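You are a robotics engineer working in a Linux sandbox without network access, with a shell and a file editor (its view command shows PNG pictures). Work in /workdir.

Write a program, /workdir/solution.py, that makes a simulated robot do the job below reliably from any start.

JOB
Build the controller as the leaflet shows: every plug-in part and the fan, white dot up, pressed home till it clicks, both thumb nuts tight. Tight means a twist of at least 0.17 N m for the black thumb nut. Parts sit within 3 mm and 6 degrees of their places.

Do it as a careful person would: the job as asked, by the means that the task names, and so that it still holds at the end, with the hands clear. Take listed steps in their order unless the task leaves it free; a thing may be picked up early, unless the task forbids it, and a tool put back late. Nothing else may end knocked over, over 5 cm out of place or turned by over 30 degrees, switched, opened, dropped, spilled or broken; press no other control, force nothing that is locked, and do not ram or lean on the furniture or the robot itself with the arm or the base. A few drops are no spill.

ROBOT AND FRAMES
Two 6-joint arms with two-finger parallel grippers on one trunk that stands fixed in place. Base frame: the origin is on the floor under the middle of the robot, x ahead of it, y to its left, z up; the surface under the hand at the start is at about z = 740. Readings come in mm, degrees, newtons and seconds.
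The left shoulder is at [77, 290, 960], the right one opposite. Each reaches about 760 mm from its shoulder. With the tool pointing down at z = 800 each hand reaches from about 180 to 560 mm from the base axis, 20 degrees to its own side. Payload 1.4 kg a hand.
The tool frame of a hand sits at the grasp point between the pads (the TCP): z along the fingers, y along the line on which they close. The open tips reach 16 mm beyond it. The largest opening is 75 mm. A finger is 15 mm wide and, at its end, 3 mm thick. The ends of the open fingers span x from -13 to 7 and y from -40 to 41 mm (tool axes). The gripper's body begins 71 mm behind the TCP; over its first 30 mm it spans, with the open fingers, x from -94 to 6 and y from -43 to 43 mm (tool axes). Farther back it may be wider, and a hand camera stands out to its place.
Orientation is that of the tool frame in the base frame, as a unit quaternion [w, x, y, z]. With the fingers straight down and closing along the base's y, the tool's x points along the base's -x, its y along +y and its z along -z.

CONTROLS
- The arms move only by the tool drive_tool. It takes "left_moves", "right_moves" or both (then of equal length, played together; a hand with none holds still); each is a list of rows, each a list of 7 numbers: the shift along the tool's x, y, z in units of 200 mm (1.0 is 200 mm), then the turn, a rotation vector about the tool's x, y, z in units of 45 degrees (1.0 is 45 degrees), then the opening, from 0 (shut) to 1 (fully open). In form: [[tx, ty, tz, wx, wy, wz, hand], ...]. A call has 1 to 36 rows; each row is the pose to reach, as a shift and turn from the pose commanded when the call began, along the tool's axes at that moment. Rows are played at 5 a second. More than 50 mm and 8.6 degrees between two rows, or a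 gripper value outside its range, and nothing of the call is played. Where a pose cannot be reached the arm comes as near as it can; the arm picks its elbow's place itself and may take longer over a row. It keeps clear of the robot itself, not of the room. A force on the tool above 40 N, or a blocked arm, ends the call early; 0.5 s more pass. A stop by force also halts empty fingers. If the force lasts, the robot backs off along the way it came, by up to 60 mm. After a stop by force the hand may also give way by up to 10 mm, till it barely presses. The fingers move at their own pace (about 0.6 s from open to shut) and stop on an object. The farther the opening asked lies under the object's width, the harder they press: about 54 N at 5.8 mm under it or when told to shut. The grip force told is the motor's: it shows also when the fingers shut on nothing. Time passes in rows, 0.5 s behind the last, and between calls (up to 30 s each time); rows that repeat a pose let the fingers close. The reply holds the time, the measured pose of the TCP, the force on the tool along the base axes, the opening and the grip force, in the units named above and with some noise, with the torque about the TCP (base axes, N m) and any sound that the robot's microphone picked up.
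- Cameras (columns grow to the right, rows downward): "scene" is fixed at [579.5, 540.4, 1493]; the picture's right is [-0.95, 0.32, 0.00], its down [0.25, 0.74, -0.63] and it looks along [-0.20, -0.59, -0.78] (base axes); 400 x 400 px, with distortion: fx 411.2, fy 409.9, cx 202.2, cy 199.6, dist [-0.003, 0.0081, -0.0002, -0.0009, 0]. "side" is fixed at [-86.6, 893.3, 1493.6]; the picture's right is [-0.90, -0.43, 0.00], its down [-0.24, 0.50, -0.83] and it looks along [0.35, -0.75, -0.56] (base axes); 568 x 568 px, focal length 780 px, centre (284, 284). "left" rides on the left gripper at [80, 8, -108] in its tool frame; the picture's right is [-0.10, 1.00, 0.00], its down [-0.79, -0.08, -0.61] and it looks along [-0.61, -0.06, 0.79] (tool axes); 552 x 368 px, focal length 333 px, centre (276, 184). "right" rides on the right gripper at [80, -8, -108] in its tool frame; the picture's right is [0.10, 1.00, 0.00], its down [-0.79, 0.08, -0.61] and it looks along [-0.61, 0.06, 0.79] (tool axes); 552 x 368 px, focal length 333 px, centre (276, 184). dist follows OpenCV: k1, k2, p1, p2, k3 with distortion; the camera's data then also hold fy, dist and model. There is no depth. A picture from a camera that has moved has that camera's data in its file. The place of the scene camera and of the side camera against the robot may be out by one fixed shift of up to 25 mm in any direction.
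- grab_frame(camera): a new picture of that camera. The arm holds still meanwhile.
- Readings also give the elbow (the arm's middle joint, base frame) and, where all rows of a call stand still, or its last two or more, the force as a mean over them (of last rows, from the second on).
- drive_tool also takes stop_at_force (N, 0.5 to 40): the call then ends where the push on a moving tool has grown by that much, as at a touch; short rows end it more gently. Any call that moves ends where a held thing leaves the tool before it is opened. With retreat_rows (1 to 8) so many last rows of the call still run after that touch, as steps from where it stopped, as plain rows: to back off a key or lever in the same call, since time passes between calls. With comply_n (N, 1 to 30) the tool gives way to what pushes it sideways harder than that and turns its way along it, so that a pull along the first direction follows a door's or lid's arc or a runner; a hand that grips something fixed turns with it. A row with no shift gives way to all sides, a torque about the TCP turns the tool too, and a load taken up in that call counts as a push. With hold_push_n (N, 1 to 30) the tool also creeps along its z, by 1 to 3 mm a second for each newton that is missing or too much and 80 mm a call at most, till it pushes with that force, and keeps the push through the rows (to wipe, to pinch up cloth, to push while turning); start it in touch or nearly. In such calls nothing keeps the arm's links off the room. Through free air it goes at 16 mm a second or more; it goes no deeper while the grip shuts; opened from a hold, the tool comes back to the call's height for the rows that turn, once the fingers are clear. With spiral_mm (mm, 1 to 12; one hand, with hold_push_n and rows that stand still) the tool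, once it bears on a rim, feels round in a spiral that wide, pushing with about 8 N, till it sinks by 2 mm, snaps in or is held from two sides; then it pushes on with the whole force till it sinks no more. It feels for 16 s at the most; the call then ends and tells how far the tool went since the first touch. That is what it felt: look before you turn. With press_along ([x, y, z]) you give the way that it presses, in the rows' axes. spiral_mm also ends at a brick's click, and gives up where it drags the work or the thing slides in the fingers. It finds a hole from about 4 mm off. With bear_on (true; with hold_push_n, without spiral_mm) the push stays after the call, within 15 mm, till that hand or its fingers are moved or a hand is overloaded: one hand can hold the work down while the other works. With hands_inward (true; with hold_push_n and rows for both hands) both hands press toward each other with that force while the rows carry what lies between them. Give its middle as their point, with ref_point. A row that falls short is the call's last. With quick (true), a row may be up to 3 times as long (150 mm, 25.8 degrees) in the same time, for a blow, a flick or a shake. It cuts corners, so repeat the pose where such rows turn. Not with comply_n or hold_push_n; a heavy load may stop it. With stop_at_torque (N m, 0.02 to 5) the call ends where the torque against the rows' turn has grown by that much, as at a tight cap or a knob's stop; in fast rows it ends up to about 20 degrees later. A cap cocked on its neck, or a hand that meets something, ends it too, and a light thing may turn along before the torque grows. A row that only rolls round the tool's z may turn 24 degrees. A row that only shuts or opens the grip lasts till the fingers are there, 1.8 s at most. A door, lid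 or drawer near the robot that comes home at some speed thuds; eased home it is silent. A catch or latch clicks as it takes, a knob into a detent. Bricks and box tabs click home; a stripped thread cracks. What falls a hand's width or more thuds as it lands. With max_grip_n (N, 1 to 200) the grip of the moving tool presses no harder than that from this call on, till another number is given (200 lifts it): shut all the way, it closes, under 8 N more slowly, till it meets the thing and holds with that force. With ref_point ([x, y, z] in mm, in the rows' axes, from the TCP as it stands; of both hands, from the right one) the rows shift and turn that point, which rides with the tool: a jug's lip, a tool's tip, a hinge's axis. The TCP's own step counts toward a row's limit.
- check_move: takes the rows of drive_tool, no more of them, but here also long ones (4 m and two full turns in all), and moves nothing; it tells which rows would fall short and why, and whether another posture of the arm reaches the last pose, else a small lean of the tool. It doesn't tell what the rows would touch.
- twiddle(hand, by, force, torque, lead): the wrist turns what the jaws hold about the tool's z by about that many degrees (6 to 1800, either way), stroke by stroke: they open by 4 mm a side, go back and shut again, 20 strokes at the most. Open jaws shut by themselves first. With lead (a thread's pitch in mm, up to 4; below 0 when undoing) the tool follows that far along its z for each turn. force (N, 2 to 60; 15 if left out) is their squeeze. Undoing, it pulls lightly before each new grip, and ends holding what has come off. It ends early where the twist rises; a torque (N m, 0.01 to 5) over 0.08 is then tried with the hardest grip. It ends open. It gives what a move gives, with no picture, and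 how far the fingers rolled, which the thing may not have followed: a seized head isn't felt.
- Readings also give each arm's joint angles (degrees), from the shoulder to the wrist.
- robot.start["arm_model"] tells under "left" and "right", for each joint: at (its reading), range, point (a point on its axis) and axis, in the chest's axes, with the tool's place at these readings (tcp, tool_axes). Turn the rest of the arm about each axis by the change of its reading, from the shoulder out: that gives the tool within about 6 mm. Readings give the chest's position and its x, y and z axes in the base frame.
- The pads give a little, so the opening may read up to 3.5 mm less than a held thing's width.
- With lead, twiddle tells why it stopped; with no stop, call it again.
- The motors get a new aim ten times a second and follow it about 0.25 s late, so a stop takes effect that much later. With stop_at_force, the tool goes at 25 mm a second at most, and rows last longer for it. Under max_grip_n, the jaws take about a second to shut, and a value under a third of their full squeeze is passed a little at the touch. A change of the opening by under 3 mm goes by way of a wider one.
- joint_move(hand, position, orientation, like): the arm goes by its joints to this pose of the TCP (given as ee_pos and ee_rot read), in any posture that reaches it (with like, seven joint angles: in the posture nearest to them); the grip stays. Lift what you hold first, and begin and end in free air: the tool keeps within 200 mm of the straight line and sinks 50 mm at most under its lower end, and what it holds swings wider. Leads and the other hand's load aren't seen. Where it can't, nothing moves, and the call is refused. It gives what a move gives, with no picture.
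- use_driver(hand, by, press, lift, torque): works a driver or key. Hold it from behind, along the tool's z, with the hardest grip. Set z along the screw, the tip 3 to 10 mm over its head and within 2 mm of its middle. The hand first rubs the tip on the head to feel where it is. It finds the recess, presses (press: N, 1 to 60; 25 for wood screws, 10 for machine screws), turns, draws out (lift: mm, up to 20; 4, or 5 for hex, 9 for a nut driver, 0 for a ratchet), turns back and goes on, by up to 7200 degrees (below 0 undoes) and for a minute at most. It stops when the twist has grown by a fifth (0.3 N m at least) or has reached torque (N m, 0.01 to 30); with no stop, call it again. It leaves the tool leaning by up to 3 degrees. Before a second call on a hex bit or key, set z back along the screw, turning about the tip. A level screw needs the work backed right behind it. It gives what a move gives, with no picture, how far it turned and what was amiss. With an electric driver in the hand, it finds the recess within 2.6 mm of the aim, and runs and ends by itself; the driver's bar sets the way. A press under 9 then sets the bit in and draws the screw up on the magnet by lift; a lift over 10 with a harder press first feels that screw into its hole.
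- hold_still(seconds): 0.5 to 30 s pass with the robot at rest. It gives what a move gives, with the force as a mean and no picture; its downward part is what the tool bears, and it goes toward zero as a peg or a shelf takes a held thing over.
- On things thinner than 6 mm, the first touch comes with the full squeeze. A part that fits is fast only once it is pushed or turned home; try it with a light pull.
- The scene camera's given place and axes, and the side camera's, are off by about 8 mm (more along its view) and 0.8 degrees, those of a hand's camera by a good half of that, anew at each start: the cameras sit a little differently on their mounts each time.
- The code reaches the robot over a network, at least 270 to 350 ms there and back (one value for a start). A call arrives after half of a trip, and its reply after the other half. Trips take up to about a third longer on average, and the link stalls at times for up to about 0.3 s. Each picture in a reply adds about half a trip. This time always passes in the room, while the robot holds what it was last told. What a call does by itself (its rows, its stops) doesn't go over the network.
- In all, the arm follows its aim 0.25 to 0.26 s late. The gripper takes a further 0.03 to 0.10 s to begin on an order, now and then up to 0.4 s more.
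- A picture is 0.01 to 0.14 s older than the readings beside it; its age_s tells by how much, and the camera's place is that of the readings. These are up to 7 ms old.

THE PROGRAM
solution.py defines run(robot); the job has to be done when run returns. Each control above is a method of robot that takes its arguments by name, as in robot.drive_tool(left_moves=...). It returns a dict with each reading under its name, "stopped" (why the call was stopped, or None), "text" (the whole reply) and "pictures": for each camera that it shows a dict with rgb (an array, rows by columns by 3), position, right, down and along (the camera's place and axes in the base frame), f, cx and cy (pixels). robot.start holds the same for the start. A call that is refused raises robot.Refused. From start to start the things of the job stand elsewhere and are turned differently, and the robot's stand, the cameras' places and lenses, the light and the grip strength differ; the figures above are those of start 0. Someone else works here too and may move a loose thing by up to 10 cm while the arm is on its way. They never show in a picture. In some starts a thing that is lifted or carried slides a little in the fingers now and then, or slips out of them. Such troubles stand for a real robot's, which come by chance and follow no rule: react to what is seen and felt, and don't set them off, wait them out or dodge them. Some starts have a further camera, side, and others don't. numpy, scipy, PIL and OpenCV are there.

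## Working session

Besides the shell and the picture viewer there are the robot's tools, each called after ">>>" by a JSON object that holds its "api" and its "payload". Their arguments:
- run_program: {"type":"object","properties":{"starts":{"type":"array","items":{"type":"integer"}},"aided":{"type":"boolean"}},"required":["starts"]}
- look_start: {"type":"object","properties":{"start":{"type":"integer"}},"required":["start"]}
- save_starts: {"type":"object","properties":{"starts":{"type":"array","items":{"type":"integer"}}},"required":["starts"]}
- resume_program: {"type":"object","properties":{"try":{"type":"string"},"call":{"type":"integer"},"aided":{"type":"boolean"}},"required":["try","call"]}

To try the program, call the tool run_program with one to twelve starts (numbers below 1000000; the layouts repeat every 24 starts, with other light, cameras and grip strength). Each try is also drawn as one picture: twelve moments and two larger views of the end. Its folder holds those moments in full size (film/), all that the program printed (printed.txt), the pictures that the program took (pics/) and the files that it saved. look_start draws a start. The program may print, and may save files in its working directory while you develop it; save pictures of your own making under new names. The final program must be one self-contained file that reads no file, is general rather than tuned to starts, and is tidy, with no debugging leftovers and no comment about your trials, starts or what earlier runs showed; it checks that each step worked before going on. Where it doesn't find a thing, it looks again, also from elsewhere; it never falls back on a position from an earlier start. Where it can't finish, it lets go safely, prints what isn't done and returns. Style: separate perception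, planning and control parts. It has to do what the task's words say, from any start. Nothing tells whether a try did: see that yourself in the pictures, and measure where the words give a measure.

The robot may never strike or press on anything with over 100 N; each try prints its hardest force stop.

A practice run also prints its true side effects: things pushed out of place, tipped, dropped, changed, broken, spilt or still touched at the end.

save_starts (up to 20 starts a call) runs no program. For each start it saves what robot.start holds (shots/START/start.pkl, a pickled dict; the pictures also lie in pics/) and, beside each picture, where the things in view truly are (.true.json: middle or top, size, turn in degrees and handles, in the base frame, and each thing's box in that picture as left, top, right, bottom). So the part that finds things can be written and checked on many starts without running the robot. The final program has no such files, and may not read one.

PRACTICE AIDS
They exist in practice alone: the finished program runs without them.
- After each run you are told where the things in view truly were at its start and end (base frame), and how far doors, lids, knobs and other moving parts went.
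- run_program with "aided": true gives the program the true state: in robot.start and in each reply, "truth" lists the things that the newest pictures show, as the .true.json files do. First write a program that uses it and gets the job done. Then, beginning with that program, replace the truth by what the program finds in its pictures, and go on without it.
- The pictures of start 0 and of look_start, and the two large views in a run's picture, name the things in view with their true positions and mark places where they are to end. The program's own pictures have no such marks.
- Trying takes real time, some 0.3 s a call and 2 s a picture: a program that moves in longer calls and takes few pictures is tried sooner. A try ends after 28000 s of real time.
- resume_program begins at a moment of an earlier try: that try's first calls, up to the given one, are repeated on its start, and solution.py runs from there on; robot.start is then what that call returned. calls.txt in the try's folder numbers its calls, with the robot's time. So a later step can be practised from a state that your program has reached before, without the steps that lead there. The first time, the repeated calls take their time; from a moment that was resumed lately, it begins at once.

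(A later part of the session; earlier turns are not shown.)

```bash
cd /workdir/dev && cat src/75_arms.py
```

```text
class Arms:
    """Moves the hands through free air, one at a time, and takes their pictures."""

    def __init__(self, robot):
        self.link, self.world = Link(robot), World()
        self.planner = Planner(self.world)
        self.hands = {name: Hand(self.link, self.world, name) for name in HANDS}
        self.busy = HANDS[0]

    def calibrate(self, hand):
        """Finds how the camera sits on the hand."""
        eye, support = locate_camera(Picture(self.link.robot.start['pictures'][hand.name]), hand.name, hand.width)
        if support < 0.5:
            self.park(hand)
            eye, support = max((eye, support), locate_camera(hand.picture(), hand.name, hand.width), key=lambda found: found[1])
        hand.arm.eye = eye

    def go(self, hand, T, opening=None):
        end = hand.arm.joints_for(T)
        if not end.any():
            raise Mishap('a pose is out of reach')
        hand.opening = hand.opening if opening is None else opening
        hand.relax()
        if not hand.follow(self.planner.route(hand.name, joints_for(hand.name, hand.aim), end, max(hand.opening, hand.width))):
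            raise Mishap('a hand was stopped on its way')
        hand.relax()

    def reach(self, hand, T, opening=None):
        """Goes to a pose from which straight moves are to follow."""
        self.go(hand, T, opening)
        if hand.miss(T) > 30:
            raise Mishap('a hand did not get where it was sent')

    def park(self, hand):
        side = SIDE[hand.name]
        T = pose(rz(50 * side) @ DOWN, (230, 480 * side, 960))
        if hand.miss(T) > 60:
            self.go(hand, T)

    def use(self, name):
        """That hand, once the other one is out of its way."""
        self.park(self.hands[HANDS[1 - HANDS.index(name)]])
        self.busy = name
        return self.hands[name]

    def look(self, hand):
        picture = hand.picture()
        self.world.observe(picture)
        return picture


class Scout:
    """Takes the cameras to where things are to be seen."""

    # Poses of the left hand that show its half of the table: x, y, z, pitch, yaw.
    TOURS = (((220, 230, 970, 5, 5), (300, 200, 990, 0, 45), (470, 320, 960, -27, 0), (460, 240, 950, -10, 30), (450, 160, 950, -7, 20),
              (270, 80, 950, 15, 20)),
             ((250, 400, 930, 5, 40), (400, 400, 930, -10, 40), (520, 330, 930, -25, -20), (510, 140, 930, -20, -30),
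              (380, 250, 920, 0, -40), (370, 60, 920, 0, -50), (260, 170, 930, 15, -30)))

    def __init__(self, arms):
        self.arms, self.world, self.finder = arms, arms.world, Finder(arms.world)
        self.fruitless = []

    def tour(self, stops):
        pictures = []
        for name in sorted(HANDS, key=lambda name: name != self.arms.busy):
            hand, side = self.arms.use(name), SIDE[name]
            for x, y, z, pitch, yaw in stops:
                self.arms.go(hand, pose(rz(yaw * side) @ ry(pitch) @ DOWN, (x, y * side, z)), 0)
                pictures.append(self.arms.look(hand))
        return pictures

    def views(self, point, distance, count, earlier=()):
        """The earlier pictures of a place, and more of it from other sides than these and the last fruitless ones."""
        pictures = list(earlier)
        for _ in range(count):
            cameras = [picture.camera for picture in pictures + self.fruitless[-3:]]
            name, tool = self.arms.planner.viewpoint(point, distance, cameras, self.arms.busy)
            if name:
                hand = self.arms.use(name)
                self.arms.go(hand, tool, 0)
                pictures.append(self.arms.look(hand))
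        return pictures

    def survey(self):
        """Looks over the whole table and enters all that is on it."""
        world, finder, pictures = self.world, self.finder, []
        for stops in self.TOURS:
            pictures += self.tour(stops)
            if finder.set_up(pictures):
                break
        else:
            raise Defeat('the base, the board, the bridge or the holders were not found')
        finder.find_fixtures(pictures)
        unclear = []
        for name in ('fan', 'nut', 'processor', 'driver', 'fuse', 'relay', 'terminal', 'spacer'):
            for sighting in finder.sightings(pictures, KINDS[name]):
                if sighting.clear and world.lacks(KINDS[name]):
                    finder.enter(Thing(KINDS[name], None), sighting)
                else:
                    unclear.append((KINDS[name], sighting.middle))
        for kind, point in unclear:
            if world.lacks(kind):
                self.examine(Thing(kind, None), point)
        return True

    def confirm(self, thing, distance):
        """Whether a new picture, or a second one, shows the thing where it is thought to be."""
        thing.confirmed, pictures = False, []
        for _ in range(2):
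            pictures = pictures if thing.confirmed else self.views(thing.middle, distance, 1, pictures)
        return thing.confirmed

    def examine(self, thing, point):
        """Looks closely at a place; True if the thing is there. Then the world holds its pose."""
        if thing.kind.large:
            return self.confirm(thing, 250)
        self.world.forget(thing)
        pictures = []
        for count in (2, 1):
            pictures = self.views(point, 190, count, pictures)
            best = self.finder.identify(pictures, thing.kind, point, True)
            if not best.clear and pictures:
                best = max([best, *self.finder.sightings(pictures, thing.kind)], key=lambda sighting: sighting.merit)
            if best.clear and np.linalg.norm(best.middle - point) < 25:
                self.finder.enter(thing, best, pictures[-1])
                self.fruitless.clear()
                return True
            if best.merit < 0.4:
                break
            point, pictures = best.middle, pictures if np.linalg.norm(best.middle - point) < 25 else pictures[-1:]
        self.fruitless += pictures[:2]
        return False

    def search(self, thing):
        """Looks for a thing that is not where it was thought to be: round that place first, then everywhere."""
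        for stops in [None] * (thing.pose is not None) + list(self.TOURS):
            if thing not in self.world.assembly():
                self.world.forget(thing)
            pictures = self.tour(stops) if stops else self.views(np.r_[thing.middle[:2], TABLE_TOP + 20], 300, 3)
            if thing.kind.large:
                if self.finder.relocate(pictures, thing) and self.examine(thing, thing.middle):
                    return True
            elif any(self.examine(thing, sighting.middle) for sighting in self.finder.sightings(pictures, thing.kind)[:3]
                     if sighting.merit > (0.3 if stops else 0.7)):
                return True
        return False

    def update(self, thing):
        return self.examine(thing, thing.middle) or self.search(thing)

    def retrieve(self, thing):
        """Looks for a thing that has slipped out of the fingers, first right under where it was held."""
        under = np.r_[thing.middle[:2], self.world.ground(thing.middle[:2]) + thing.shape.middle[2]]
        return not thing.kind.large and self.examine(thing, under) or self.search(thing)

    def fetch(self, kind, place):
        """A loose thing of that kind that has just been seen; above all one that is in the way at its place."""
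        world = self.world
        for thing in [thing for thing in world.things if thing.misses > 1 and not thing.kind.large and thing.kind is not kind]:
            self.update(thing)
        loose = [thing for thing in world.of_kind(kind.name) if not thing.built_in]
        thing = min(loose, key=lambda thing: (np.linalg.norm(thing.middle[:2] - place) > 25, len(thing.failures)), default=Thing(kind, None))
        if not (self.update(thing) if loose else self.search(thing)):
            raise Mishap(f'no {kind.name} was found')
        return thing


class Fitter:
    """Takes things up and puts them in place."""

    TIGHT = 0.3
    THREAD_PITCH, THREAD_START, TURNING_PLAY = 1.0, 6.0, 12.0

    def __init__(self, arms):
        self.arms, self.world, self.planner, self.link = arms, arms.world, arms.planner, arms.link
        self.hand = self.thing = self.origin = self.width = None
        self.heading = 0.0

    def grip(self, transfer):
        hand, thing = self.arms.use(transfer.hand), transfer.thing
        self.hand, self.thing, self.width = hand, thing, transfer.width

        def tool():
            return thing.pose @ transfer.approach

        thing.failures.append((hand.name, tool()))
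        self.arms.reach(hand, raised(tool(), HOVER), transfer.opening)
        self.arms.look(hand)
        if thing.misses:
            raise Mishap(f'the {thing.kind.name} is no longer there')
        if hand.move(raised(tool(), 14), 1) > 6 or not hand.line(tool(), 8) or hand.miss(tool()) > 7 or hand.settle(tool()) > 5:
            raise Mishap(f'the hand did not get round the {thing.kind.name}')
        hand.set_opening(0)
        if hand.width > transfer.widest:
            hand.set_opening(hand.width + 2 * FINGER_PLAY)
            hand.move(raised(hand.pose, 3), 1)
            hand.set_opening(0)
        if not self.width - 4.5 < hand.width < transfer.widest:
            hand.set_opening(max(transfer.opening, hand.width + 2 * FINGER_PLAY))
            raise Mishap(f'the fingers missed the {thing.kind.name}')
        thing.failures.pop()
        self.origin, self.width = (thing.pose @ transfer.take, hand.pose), max(self.width, hand.width)
        self.world.take(thing, hand.name, inv(hand.pose) @ thing.pose @ transfer.take, inv(transfer.grasp))

    def drag(self, thing, name, tool, move):
        """Draws a thing along under the shut fingertips."""
        hand, approach = self.arms.use(name), inv(thing.pose) @ tool
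        self.arms.reach(hand, raised(tool, HOVER), 0)
        self.arms.look(hand)
        if thing.misses or hand.move(shift(z=5) @ thing.pose @ approach, 1) > 6:
            raise Mishap(f'the hand did not get to the {thing.kind.name}')
        hand.push(3, [np.eye(4)] * 7)
        hand.push(3, steps_to(np.eye(4), shift(*move), 2, 1))
        self.world.put(thing, shift(*move) @ thing.pose, spread(8, 8, 1, 1, 1, 10))
        thing.failures.clear()
        self.lift(hand)

    def lift(self, hand):
        """Raises a hand; over the posts, so far that its load is clear of them."""
        load, rise = self.world.load_of(hand.name), HOVER
        if load:
            corners = apply(inv(self.world.one('base').pose) @ hand.pose @ load.grip, load.shape.corners)
            if any((corners[:, :2].min(0) < post).all() and (corners[:, :2].max(0) > post).all() for post in POSTS):
                rise = max(POST_TOP + 12 - corners[:, 2].min(), 5)
        hand.move(raised(hand.pose, rise), 6)

    def let_go(self, T):
        """Opens the hand without a jerk, and leaves the thing at T."""
        hand = self.hand
        self.world.put(self.thing, T, spread(1, 1, 1.5, 1, 1, 0.01 if self.thing.kind.round else 2))
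        hand.play([shift(z=0.3) @ hand.reading])
        hand.set_opening(self.width + 2 * FINGER_PLAY + 4 * self.thing.kind.round)
        self.lift(hand)

    def tool_at(self, T, height):
        return shift(z=height) @ T @ inv(self.thing.grip)

    def height_over(self, T):
        return (self.hand.pose @ self.thing.grip)[2, 3] - T[2, 3]

    def offset_from(self, T):
        return (self.hand.pose @ self.thing.grip - T)[:2, 3]

    def sight(self):
        """The line from the hand's camera to the load. Along it the pictures tell least."""
        return unit((self.hand.pose @ self.thing.grip - self.hand.pose @ self.hand.arm.eye)[:3, 3])

    def scatter(self, rank, pitch):
        """An offset out of a widening pattern that is drawn out along the line of sight."""
        ahead = unit(self.sight()[:2])
        along, across = pitch * np.sqrt(rank) * rz(137.5 * rank)[:2, 0]
        return 1.5 * along * ahead + across * ahead[::-1] * [-1, 1]

    def draw_up(self, T, height):
        self.hand.move(shift(z=height - self.height_over(T)) @ self.hand.pose, 2.5, 8)

    def set_down(self, place, tool):
        """Sets the load down as nearly at the place as can be; `tool` is a pose there that the hand is known to reach."""
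        hand = self.hand
        self.arms.reach(hand, self.tool_at(self.planner.landing(hand.name, self.thing, place, tool, self.width), 25))
        self.arms.look(hand)
        T = self.planner.landing(hand.name, self.thing, place, tool, self.width)
        if hand.move(self.tool_at(T, 12), 4) > 12 or hand.move(self.tool_at(T, 4), 5, 10) > 12:
            self.thing.failures.append((hand.name, self.tool_at(T, 0)))
            raise Mishap(f'the {self.thing.kind.name} could not be set down')
        hand.push(4, [np.eye(4)] * 7)
        self.let_go(hand.pose @ self.thing.grip)

    def put_down_here(self):
        """Lowers whatever is still held till it rests, and lets go."""
        if self.thing and self.thing.hand:
            for _ in range(4):
                self.hand.push(4, [np.eye(4)] * 20)
            self.let_go(self.hand.pose @ self.thing.grip)

    def align(self, place, height):
        """Brings the load over its place, which is looked at anew."""
        hand = self.hand
        for _ in range(3):
            hand.move(self.tool_at(place(), height), 1.5)
            self.arms.look(hand)
            if not self.planner.suits(hand.name, self.thing, place(), self.width):
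                raise Mishap(f'the {self.thing.kind.name} sits badly in the fingers')
            if hand.miss(self.tool_at(place(), height)) < 2:
                break
        if not any(thing.confirmed or not thing.misses for thing in self.world.assembly()):
            raise Mishap('the controller is no longer there')
        if hand.settle(self.tool_at(place(), height), 0.6) > 5:
            raise Mishap(f'the hand did not get to the place of the {self.thing.kind.name}')

    def plug_in(self, step, place):
        """Presses the load into its socket till it clicks."""
        hand, clicks = self.hand, self.link.clicks
        for rank, spiral in ((0, 3), (0, 4.5), (1, 4.5), (3, 4.5), (2, 4.5)):
            aside = shift(*self.scatter(rank, 1.3))
            self.align(lambda: aside @ place(), step.rim + 4)
            hand.push(25, spiral_mm=spiral)
            if self.link.clicks == clicks and self.height_over(place()) + hand.give < 2.5:
                hand.push(30, [np.eye(4)] * 10)
            if self.link.clicks > clicks:
                return
            self.draw_up(place(), step.rim + 5)
        raise Mishap(f'the {self.thing.kind.name} did not click home')

    def wiggle(self, centre, size, turning):
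        """Presses the load down lightly while moving it to and fro across the centre, so that it finds and follows a post."""
        here, moves = self.hand.pose @ self.thing.grip, []
        offset, yaw = centre[:2, 3] - here[:2, 3], wrap(yaw_of(centre) - yaw_of(here))
        for row in range(20):
            self.heading += 11
            share, swing = min(row / 3, 0.7), size * np.sin(np.pi * max(row - 1, 0) / 4.5)
            turn = turning * (share * yaw + 0.6 * swing * np.sin(2.3 * self.heading * RAD))
            moves.append(shift(*share * offset + swing * rz(self.heading)[:2, 0]) @ about(rz(turn), here[:3, 3]))
        self.hand.push(4, moves)

    def slip_on(self, step, place, bottom=0.0):
        """Lowers the load over the posts, down to `bottom`. Where it lands on them or beside them, it tries again a little aside.

        The height at which it lands tells where it is along the line of sight; once it has caught a post, that tells more."""
        turning, centre, rank = self.thing.kind.large, np.zeros(2), 0
        for trial in range(24):
            aside, turn = centre + self.scatter(rank, 0.7), pose(rz(0.4 * turning * np.sqrt(rank) * np.sin(1.7 * rank)))

            def target():
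                return shift(*aside) @ place() @ turn

            self.align(target, step.rim + 4)
            height, stuck, caught, beside = step.rim, 0, False, False
            while height > bottom + step.play / 2 and stuck < (6 if caught else 1) and not beside:
                self.wiggle(target(), 1.6 + 0.4 * stuck, turning)
                height, before = self.height_over(place()), height
                stuck, beside = stuck + 1 if height > before - 1 else 0, np.linalg.norm(self.offset_from(place())) > 7
                caught = height < step.rim - 3.5 and not beside
                aside = aside + 0.3 * caught * self.offset_from(target())
            if caught and height < bottom + step.play + 1:
                return
            if trial == 0 and self.thing.kind.colour == IVORY and not beside:
                centre = np.clip(height + 0.8 - step.rim, -3, 4) * 0.7 * self.sight()[:2] / min(self.sight()[2], -0.7)
            centre, rank = (aside, 0) if caught and rank else (centre, rank + 1)
            self.draw_up(place(), step.rim + 5)
        raise Mishap(f'the {self.thing.kind.name} did not go onto the posts')

    def roll_range(self, step):
        low, high = self.planner.roll_range(self.hand.name, self.thing, shift(z=step.rim + 10) @ step.goal(self.world))
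        if high - low < 50:
            raise Mishap('the wrist has no room to turn the nut')
        return low, high

    def screw_down(self, seat, low, high):
        """Turns a nut that sits on its thread, in strokes between the wrist's limits, till it is tight."""
        hand, grip, frictions = self.hand, self.thing.grip, []
        axis = flat(*(hand.pose @ grip)[:2, 3], seat[2, 3], yaw_of(seat))

        def present_angle():
            return low - 30 + (yaw_of(inv(axis) @ hand.pose @ grip) - low + 30) % 360

        def tool(yaw, sink=0.0):
            return shift(z=max(height - sink, -0.5)) @ axis @ pose(rz(yaw)) @ inv(grip)

        def turn_to(end, press=0.0, **options):
            nonlocal height, angle
            yaws = np.linspace(angle, end, int((angle - end) / 8) + 2)[1:]
            free = hand.play([hand.reading_at(tool(yaw, press + (angle - yaw) / 360 * self.THREAD_PITCH)) for yaw in yaws], **options)
            end = end if free else present_angle()
            height, angle = max(height + (end - angle) / 360 * self.THREAD_PITCH, -0.5), end
            return free

        def make_room():
            nonlocal angle
            if angle < low + 8:
                hand.opening = self.width + 2 * self.TURNING_PLAY
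                way = [tool(yaw, -3) for yaw in np.linspace(angle, high, int((high - angle) / 8) + 2)]
                hand.play([hand.reading_at(T) for T in (tool(angle), tool(angle), *way, tool(high))])
                if hand.settle(tool(high), 1, 3) > 5:
                    raise Mishap('the hand did not get round the nut')
                hand.set_opening(0)
                angle = high
                if not self.width - 4.5 < hand.width < self.width + 3:
                    raise Mishap('the fingers missed the nut')

        height, angle = self.height_over(seat), present_angle()
        for stroke in range(int(2.5 * 360 * self.THREAD_START / self.THREAD_PITCH / (high - low))):
            make_room()
            if turn_to(low, 1.5 * (stroke == 0), stop_at_torque=0.15):
                frictions.append(hand.torque)
                continue
            for _ in range(16):
                make_room()
                turn_to(angle - 5)
                hand.play([hand.aim] * 3)
                if hand.torque > self.TIGHT + max(np.median(frictions or [0.1]), 0):
                    return
        raise Mishap('the nut did not get tight')

    def tighten(self, step):
        """Makes the held nut tight. Whatever happens, it is left on its post."""
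        try:
            self.screw_down(step.goal(self.world), *self.roll_range(step))
        finally:
            self.let_go(step.goal(self.world))

    def mount(self, step, turn):
        """Takes the load to its place, turned by one of its symmetries, makes it fast there and lets go."""
        hand, turn = self.hand, pose(rz(self.roll_range(step)[1])) if step.screwed else turn

        def place():
            return step.goal(self.world) @ turn

        self.thing.failures.append((hand.name, self.tool_at(place(), 0)))
        self.arms.reach(hand, self.tool_at(place(), step.rim + 18))
        if step.screwed:
            self.slip_on(step, place, self.THREAD_START)
            self.tighten(step)
        elif step.on_posts:
            self.slip_on(step, place)
            hand.push(5)
            self.let_go(place())
        else:
            self.plug_in(step, place)
            self.let_go(place())
        self.arms.look(hand)

    def is_empty(self):
        """Whether the shut fingers have lost their load; in place of a nut they may hold its post."""
        return self.hand.width < (self.width / 2 if self.thing.kind.round else 1.5)

    def recover(self):
        """Ends a failed attempt with the hand empty and in free air. Returns the thing if it has slipped out."""
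        hand, thing, lost = self.hand, self.thing, None
        if hand and thing.hand and self.is_empty():
            thing.pose, lost = hand.pose @ thing.grip, thing
            self.world.forget(thing)
            hand.set_opening(hand.width + 2 * FINGER_PLAY)
        for hand in self.arms.hands.values():
            if hand.pose[2, 3] < TABLE_TOP + 110 or self.world.load_of(hand.name):
                self.lift(hand)
        if thing and thing.hand:
            self.set_down(*self.origin)
        return lost
```

```bash
cd /workdir/dev && cat src/00_head.py src/70_control.py; cat build.py; cat log.py; cat aid.py
```

```text
"""Builds the sorter controller as its leaflet shows.

Layout of this file: geometry, the arms' kinematics, shapes of the things, perception, planning, control, the job.
Lengths are in mm and angles in degrees; a pose is a 4 x 4 matrix.
"""
import functools
import itertools
import re

import cv2
import numpy as np

# ======================================================================================================================
# Control
# ======================================================================================================================

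class Mishap(Exception):
    """Something went wrong that a new attempt may mend."""


class Defeat(Exception):
    """The job cannot go on."""


class Link:
    """Passes calls to the robot, keeps its latest readings and counts the clicks that it has heard."""

    def __init__(self, robot):
        self.robot, self.reply, self.clicks = robot, robot.start, 0

    def call(self, name, **arguments):
        try:
            self.reply = getattr(self.robot, name)(**arguments)
        except self.robot.Refused as refusal:
            raise Mishap(f'the robot refused a call: {refusal}') from refusal
        self.clicks += bool(re.search(r'heard:.*(snap|click)', self.reply['text']))
        return self.reply


class Hand:
    """Moves one hand to true poses, by way of its arm's model. `aim` is the pose that the robot was last told."""

    def __init__(self, link, world, name):
        self.link, self.world, self.name, self.arm = link, world, name, world.arms[name]
        self.opening, self.aim = FULL_OPENING, self.reading
        self.reported_mount = camera_mount(name)

    @property
    def reading(self):
        return pose(from_quaternion(self.link.reply[self.name + '_ee_rot']), self.link.reply[self.name + '_ee_pos'])

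    @property
    def joints(self):
        return joints_for(self.name, self.reading)

    @property
    def pose(self):
        return self.arm.true_pose(self.joints)

    @property
    def width(self):
        return float(self.link.reply[self.name + '_grip_width'])

    @property
    def give(self):
        """How far the arm bends upward, unseen by its readings, under the force with which it presses."""
        return max(self.link.reply[self.name + '_wrist_force'][2], 0) / ARM_STIFFNESS

    @property
    def torque(self):
        """How hard the load resists being turned clockwise, as seen from above."""
        return float(self.link.reply[self.name + '_ft_torque'][2])

    def reading_at(self, T):
        """What the robot reads when the tool is truly at T."""
        joints = self.arm.joints_for(T)
        return tool_pose(self.name, joints) if joints.any() else self.reading @ inv(self.pose) @ T

    def play(self, aims, **options):
        """Drives through poses as the robot reads them; True if nothing stopped it."""
        aims = [T for A, B in zip([self.aim, *aims], aims) for T in steps_to(A, B, 48, 8.4)]
        for first in range(0, len(aims), 36):
            some, backward = aims[first:first + 36], inv(self.aim)
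            rows = [[*(twist(backward @ T) / ([200] * 3 + [45] * 3)).tolist(), self.opening / FULL_OPENING] for T in some]
            reply = self.link.call('drive_tool', **{self.name + '_moves': rows}, **options)
            on_track = not reply['stopped'] and 'hold_push_n' not in options and 'out of reach' not in reply['text']
            self.aim = some[-1] if on_track else self.reading
            if self.world.load_of(self.name) and self.opening == 0 and self.width < 1.5:
                raise Mishap('a thing has slipped out of the fingers')
            if reply['stopped']:
                return False
        return True

    def set_opening(self, opening, **options):
        self.opening = float(np.clip(opening, 0, FULL_OPENING))
        self.play([self.aim], **options)

    def line(self, T, step=25.0):
        """Moves straight to T; the aim keeps its present lead over the soft arm."""
        lead = inv(self.reading) @ self.aim
        return self.play([self.reading_at(P) @ lead for P in steps_to(self.pose, T, step, 6)])

    def miss(self, T):
        """How far the tool is from T, in mm; a degree counts as 1.5 mm."""
        return np.linalg.norm(twist(inv(self.pose) @ T) * [1, 1, 1, 1.5, 1.5, 1.5])

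    def settle(self, T, tolerance=0.8, rounds=2):
        """Trims the aim till the soft arm has truly come to T. Returns by how much it misses."""
        for _ in range(rounds):
            miss = self.miss(T)
            gain = min(1, 12 / miss) if miss > 4 else 0.55
            if miss < tolerance or not self.play([self.aim @ untwist(gain * twist(inv(self.reading) @ self.reading_at(T)))]):
                break
        return self.miss(T)

    def move(self, T, tolerance, step=25.0):
        """Moves straight to a pose in free air. Returns by how much it misses."""
        return self.settle(T, tolerance, 3) if self.line(T, step) else self.miss(T)

    def follow(self, postures):
        return self.play([tool_pose(self.name, joints) for joints in postures])

    def relax(self):
        """In free air, a reading far from the aim means that the robot has been told another pose than was thought."""
        lag = twist(inv(self.aim) @ self.reading)
        if np.linalg.norm(lag[:3]) > 4 or np.linalg.norm(lag[3:]) > 1:
            self.aim = self.reading

    def picture(self, data=None):
        picture = Picture(data or self.link.robot.grab_frame(camera=self.name)['pictures'][self.name])
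        picture.hand, picture.opening = self.name, self.width
        picture.joints = joints_for(self.name, picture.camera @ inv(self.reported_mount))
        return picture

    def push(self, force, moves=(np.eye(4),) * 5, **options):
        """Creeps downward till the tool pushes with that force, while it makes small moves (given in the room's frame)."""
        here = self.pose
        backward = inv(self.reading_at(here))
        along = unit((backward @ self.reading_at(shift(z=-5) @ here))[:3, 3])
        aims = [self.aim @ backward @ self.reading_at(move @ here) for move in moves]
        if self.play(aims, hold_push_n=force, press_along=along.tolist(), **options) and 'spiral_mm' not in options:
            self.aim = aims[-1] @ shift(*along * ((inv(aims[-1]) @ self.reading)[:3, 3] @ along + force / JOINT_STIFFNESS))
        return self.link.reply


import sys,glob
s=''.join(open(f).read() for f in sorted(glob.glob('/workdir/dev/src/*.py')))
for t in sys.argv[1:]: s+='\n\n'+open('/workdir/dev/'+t).read()
open('/workdir/solution.py','w').write(s.rstrip()+'\n')
compile(s,'solution','exec');print(len(s.splitlines()),'lines')
import sys, os, traceback
LOG=open('log.txt','w');STATE=dict(calls=0,truth=None,job=None,pics=[],cpu=time.process_time())
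def say(*a): print(*a,file=LOG,flush=True)
def short(r,h):
    t=' '.join(l for l in r['text'].splitlines() if not any(l.startswith(k) for k in('left_','right_','chest','clock','truth')))
    t=re.sub(r"(left|right) joints allow a turn about the tool's z of: \[[^]]*\]|stopped in row.*|the (left|right) tool went since the first touch:",'',t)
    t=re.sub(r'stops so far: \d+, the hardest at','max',t)
    return f"F{np.round(r[h+'_wrist_force']).astype(int)} Tz{r[h+'_ft_torque'][2]} w{r[h+'_grip_width']} {re.sub(r'stopped in row|; the commanded.*','',r['stopped'] or '')} {' '.join(t.split())[:150]}"
def true_of(name,near):
    c=[x for x in STATE['truth'] or [] if kind_of(x)==name]
    return min(c,key=lambda x:np.linalg.norm(np.array(x['centre'])-near)) if c else None
def vs_truth(th,P=None):
    W=STATE['job'].world;P=th.pose if P is None else P;m=apply(P,th.shape.middle);x=true_of(th.kind.name,m)
    if not x: return ''
    return f" [err {(m-x['centre']).round(1)} y{0 if th.kind.round else wrap(yaw_of(P)-x['yaw'],360/len(th.kind.symmetries)):.0f} t{angle_between(P[:3,2],UP):.0f}/{x['tilt']:.0f}]"
def hook(cls,name,before=None,after=None):
    f=getattr(cls,name)
    def g(self,*a,**k):
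        if before: before(self,*a,**k)
        r=f(self,*a,**k)
        if after: after(self,r,*a,**k)
        return r
    setattr(cls,name,g)
def _call(s,r,name,**k):
    STATE['calls']+=1
    h='left' if 'left_moves' in k else 'right'
    if (r['stopped'] and 'spiral_mm' not in k) or 'out of reach' in r['text'] or 'thud' in r['text']: say(f'   ! c{STATE["calls"]}',short(r,h))
hook(Link,'call',after=_call)
def _picture(self,data=None):
    r=self.link.robot.grab_frame(camera=self.name);STATE['calls']+=1;STATE['truth']=r.get('truth');STATE['data']=r['pictures'][self.name]
    return _old_picture(self,STATE['data'])
_old_picture=Hand.picture;Hand.picture=_picture
def _observe(s,fits,p):
    if hasattr(p,'logged'): return
    p.logged=1;load=s.load_of(p.hand)
    d=STATE['data'];STATE['pics'].append(dict(call=STATE['calls'],hand=p.hand,opening=p.opening,camera=p.camera,truth=STATE['truth'],joints=p.joints,eye=s.arms[p.hand].eye,
        data={k:(np.asarray(v) if k!='rgb' else cv2.imencode('.png',np.asarray(v))[1]) for k,v in d.items() if k in('rgb','f','cx','cy','right','down','along','position')},
        things=[(t.kind.name,t.pose if not t.hand else p.camera@inv(s.arms[p.hand].eye)@t.grip,t.hand,t.built_in) for t in s.things]))
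    say(f'   look#{len(STATE["pics"])-1} c{STATE["calls"]} {p.hand[0]}',' '.join(f'{"*" if t.hand else ""}{t.kind.name[:3]}{f.support*100:.0f}'+(f'/{f.surprise:.0f}' if f.surprise>9 else '') for t,f in fits.items()),
        vs_truth(load,p.camera@inv(s.arms[p.hand].eye)@load.grip) if load else '')
hook(World,'observe',after=_observe)
hook(Finder,'identify',after=lambda s,r,pics,kind,pt,lean: lean and say(f'   identify {kind.name} {pt.round()} -> {r.middle.round()} merit {r.merit:.2f} tilt {angle_between(r.pose[:3,2],UP):.0f}'))
hook(Finder,'enter',after=lambda s,r,th,si,p=None: say(f'  enter {th.kind.name} {th.middle.round()} m{si.merit:.2f}',vs_truth(th)))
hook(Scout,'search',before=lambda s,th: say('  SEARCH',th.kind.name),after=lambda s,r,th: say('  search ->',r))
hook(Arms,'calibrate',after=lambda s,r,h: say('eye',h.name,twist(inv(camera_mount(h.name))@h.arm.eye)))
hook(Arms,'go',after=lambda s,r,h,T,o=None: h.miss(T)>10 and say(f'   go miss {h.miss(T):.0f}',T[:3,3].round(),h.joints.round()))
def _pick(s,tr):
    T=tr.thing.pose@tr.approach;say(f'  pick c{STATE["calls"]} {tr.hand} final={tr.final} w{tr.width} at{T[:3,3].round()} lean{angle_between(T[:3,2],-UP):.0f} q{s.world.arms[tr.hand].joints_for(T).round()} grasp{tr.grasp[:3,3].round(1)}'+f' open{tr.opening-tr.width:.0f} risk{tr.risk:.1f}'+('' if tr.final else f' to{tr.target[:3,3].round()} tilt{angle_between(tr.target[:3,2],UP):.0f}'))
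hook(Fitter,'grip',before=_pick)
hook(World,'take',after=lambda s,r,th,h,found,planned: say(f'   shut w{STATE["job"].arms.hands[h].width} off',twist(found@inv(planned))[:3].round(1),vs_truth(th)))
def _push(s,r,force,*a,**k):
    J=STATE['job'];th=J.world.load_of(s.name);st=J.open_steps[0]
    if th:
        P=inv(st.goal(J.world))@s.pose@th.grip;say(f'    push{force} c{STATE["calls"]}',P[:3,3].round(1),'' if th.kind.round else f'y{wrap(yaw_of(P),90):.1f}',short(r,s.name))
hook(Hand,'push',after=_push)
def _play(s,r,aims,**k):
    J=STATE['job'];th=J.world.load_of(s.name)
    if th and th.kind.name=='nut' and ('stop_at_torque' in k or (len(aims)==3 and aims[0] is aims[1])):
        P=inv(J.open_steps[0].goal(J.world))@s.pose@th.grip;say(f'    turn{len(aims)}',P[:3,3].round(1),short(s.link.reply,s.name))
hook(Hand,'play',after=_play)
hook(Fitter,'drag',before=lambda s,th,n,T,m: say('  DRAG',th.kind.name,n,m.round(),'lean %.0f'%angle_between(T[:3,2],-UP),s.world.arms[n].joints_for(T).round()))
def _mounted(s,r,step,turn):
    say('   left at',min((twist(inv(step.goal(s.world)@y)@s.thing.pose) for y in s.thing.kind.symmetries),key=lambda x:abs(x[5])).round(1),s.thing.confirmed,vs_truth(s.thing))
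hook(Fitter,'mount',after=_mounted)
def _freeze(J):
    W=J.world;ix=lambda t:None if t is None else W.things.index(t)
    return dict(cov=W.cov,arms={h:(a.errors,a.eye) for h,a in W.arms.items()},last=W.last_joints,fix=[([(s.corners,s.stuff) for s in sh.solids],T) for sh,T in W.fixtures],
      rests=[(n,T) for n,(sh,T) in zip(('board','bridge'),W.rests)],left=len(J.open_steps),busy=J.arms.busy,hands={h:(x.opening,x.aim) for h,x in J.arms.hands.items()},
      things=[(t.kind.name,t.pose,t.rows,ix(t.parent),t.seat,t.built_in,t.misses,t.failures) for t in W.things])
def thaw(W,C):
    W.cov,W.last_joints=C['cov'].copy(),dict(C['last'])
    for h,(e,y) in C['arms'].items(): W.arms[h].errors,W.arms[h].eye=e.copy(),y
    W.fixtures=[(Shape([Solid(c[:len(c)//2],c[len(c)//2:],st) for c,st in so]),T) for so,T in C['fix']];W.rests=[(KINDS[n].shape,T) for n,T in C['rests']]
    W.things=[Thing(KINDS[x[0]],x[1]) for x in C['things']]
    for t,x in zip(W.things,C['things']): t.rows,t.parent,t.seat,t.built_in,t.misses,t.failures=x[2],None if x[3] is None else W.things[x[3]],np.eye(4) if x[4] is None else x[4],x[5],x[6],list(x[7])
    for t in W.assembly()[1:]: W.build_in(t,W.one('base'),[s for s in LEAFLET if s.kind is t.kind][0].seat);t.confirmed=True
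def _attempt(s,step):
    say(f'== {step.kind.name} c{STATE["calls"]} t{s.arms.link.reply["clock"]:.0f} cpu{time.process_time()-STATE["cpu"]:.0f}')
    pickle.dump(_freeze(s),open(f'state{STATE["calls"]}.pkl','wb'))
hook(Job,'attempt',before=_attempt)
def _init(s,r,robot): STATE['job']=s;STATE['truth']=robot.start.get('truth')
hook(Job,'__init__',after=_init)
if 'RESUME' in globals():
    def _prepare(s):
        C=pickle.load(open(f'/workdir/runs/{RESUME[0]}/state{RESUME[1]}.pkl','rb'));thaw(s.world,C);STATE['calls']=RESUME[1]
        s.open_steps=LEAFLET[-C['left']:][:RESUME[2]];s.arms.busy=C['busy'];s.arms.link.call('hold_still',seconds=.5)
        for h,(o,a) in C['hands'].items(): s.arms.hands[h].opening,s.arms.hands[h].aim=o,a
    Job.prepare=_prepare
_run=run;_print=print
def print(*a,**k):
    if 'file' in k: return _print(*a,**k)
    _print(*a,**k);say('PRINT',*a)
def run(robot):
    try: _run(robot)
    except Exception: say(traceback.format_exc());_print(traceback.format_exc()[-600:])
    finally:
        say(f'END c{STATE["calls"]} t{STATE["job"].arms.link.reply["clock"]:.0f} cpu{time.process_time()-STATE["cpu"]:.0f}');pickle.dump(STATE['pics'],open('pics.pkl','wb'))
hook(Hand,'set_opening',after=lambda s,r,o,**k: o==0 and not STATE['job'].world.load_of(s.name) and say(f'   close w{s.width}'))
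import pickle, time
np.set_printoptions(precision=2, suppress=True, linewidth=170)
NAMES={'fan bridge':'bridge','main board':'board','controller base':'base','thumb nut':'nut','black fan':'fan','terminal':'terminal','processor':'processor','driver':'driver','fuse':'fuse','spacer':'spacer','relay':'relay'}
def kind_of(x): return next((v for n,v in NAMES.items() if n in x['name']),None)
def truth_world(W,T):
    for x in T:
        k=KINDS[kind_of(x)];P=flat(0,0,0,x['yaw']);P[:3,3]=np.array(x['centre'])-P[:3,:3]@k.shape.middle
        P[2,3]={'board':758.6,'base':755.8,'bridge':760}.get(k.name,740 if x['foot_top_z'][0]<744 else 749)
        W.put(Thing(k,P),P,spread(1,1,.2,.2,.2,.7))
    if W.one('board'):
        b=W.one('board').pose;P=flat(b[0,3]-40,b[1,3]+237,749,-90);W.put(Thing(KINDS['holders'],P),P,spread(2,2,.01,.01,.01,1))
def brief(r,h):
    t=[l for l in r['text'].splitlines() if not any(l.startswith(k) for k in('left_','right_','chest','clock','truth'))]
    return f"t{r['clock']:.0f} pos{np.array(r[h+'_ee_pos'])} F{np.array(r[h+'_wrist_force'])} T{np.array(r[h+'_ft_torque'])} w{r[h+'_grip_width']} g{r[h+'_finger_force']} {r['stopped']} | "+' '.join(t)[:400]
```

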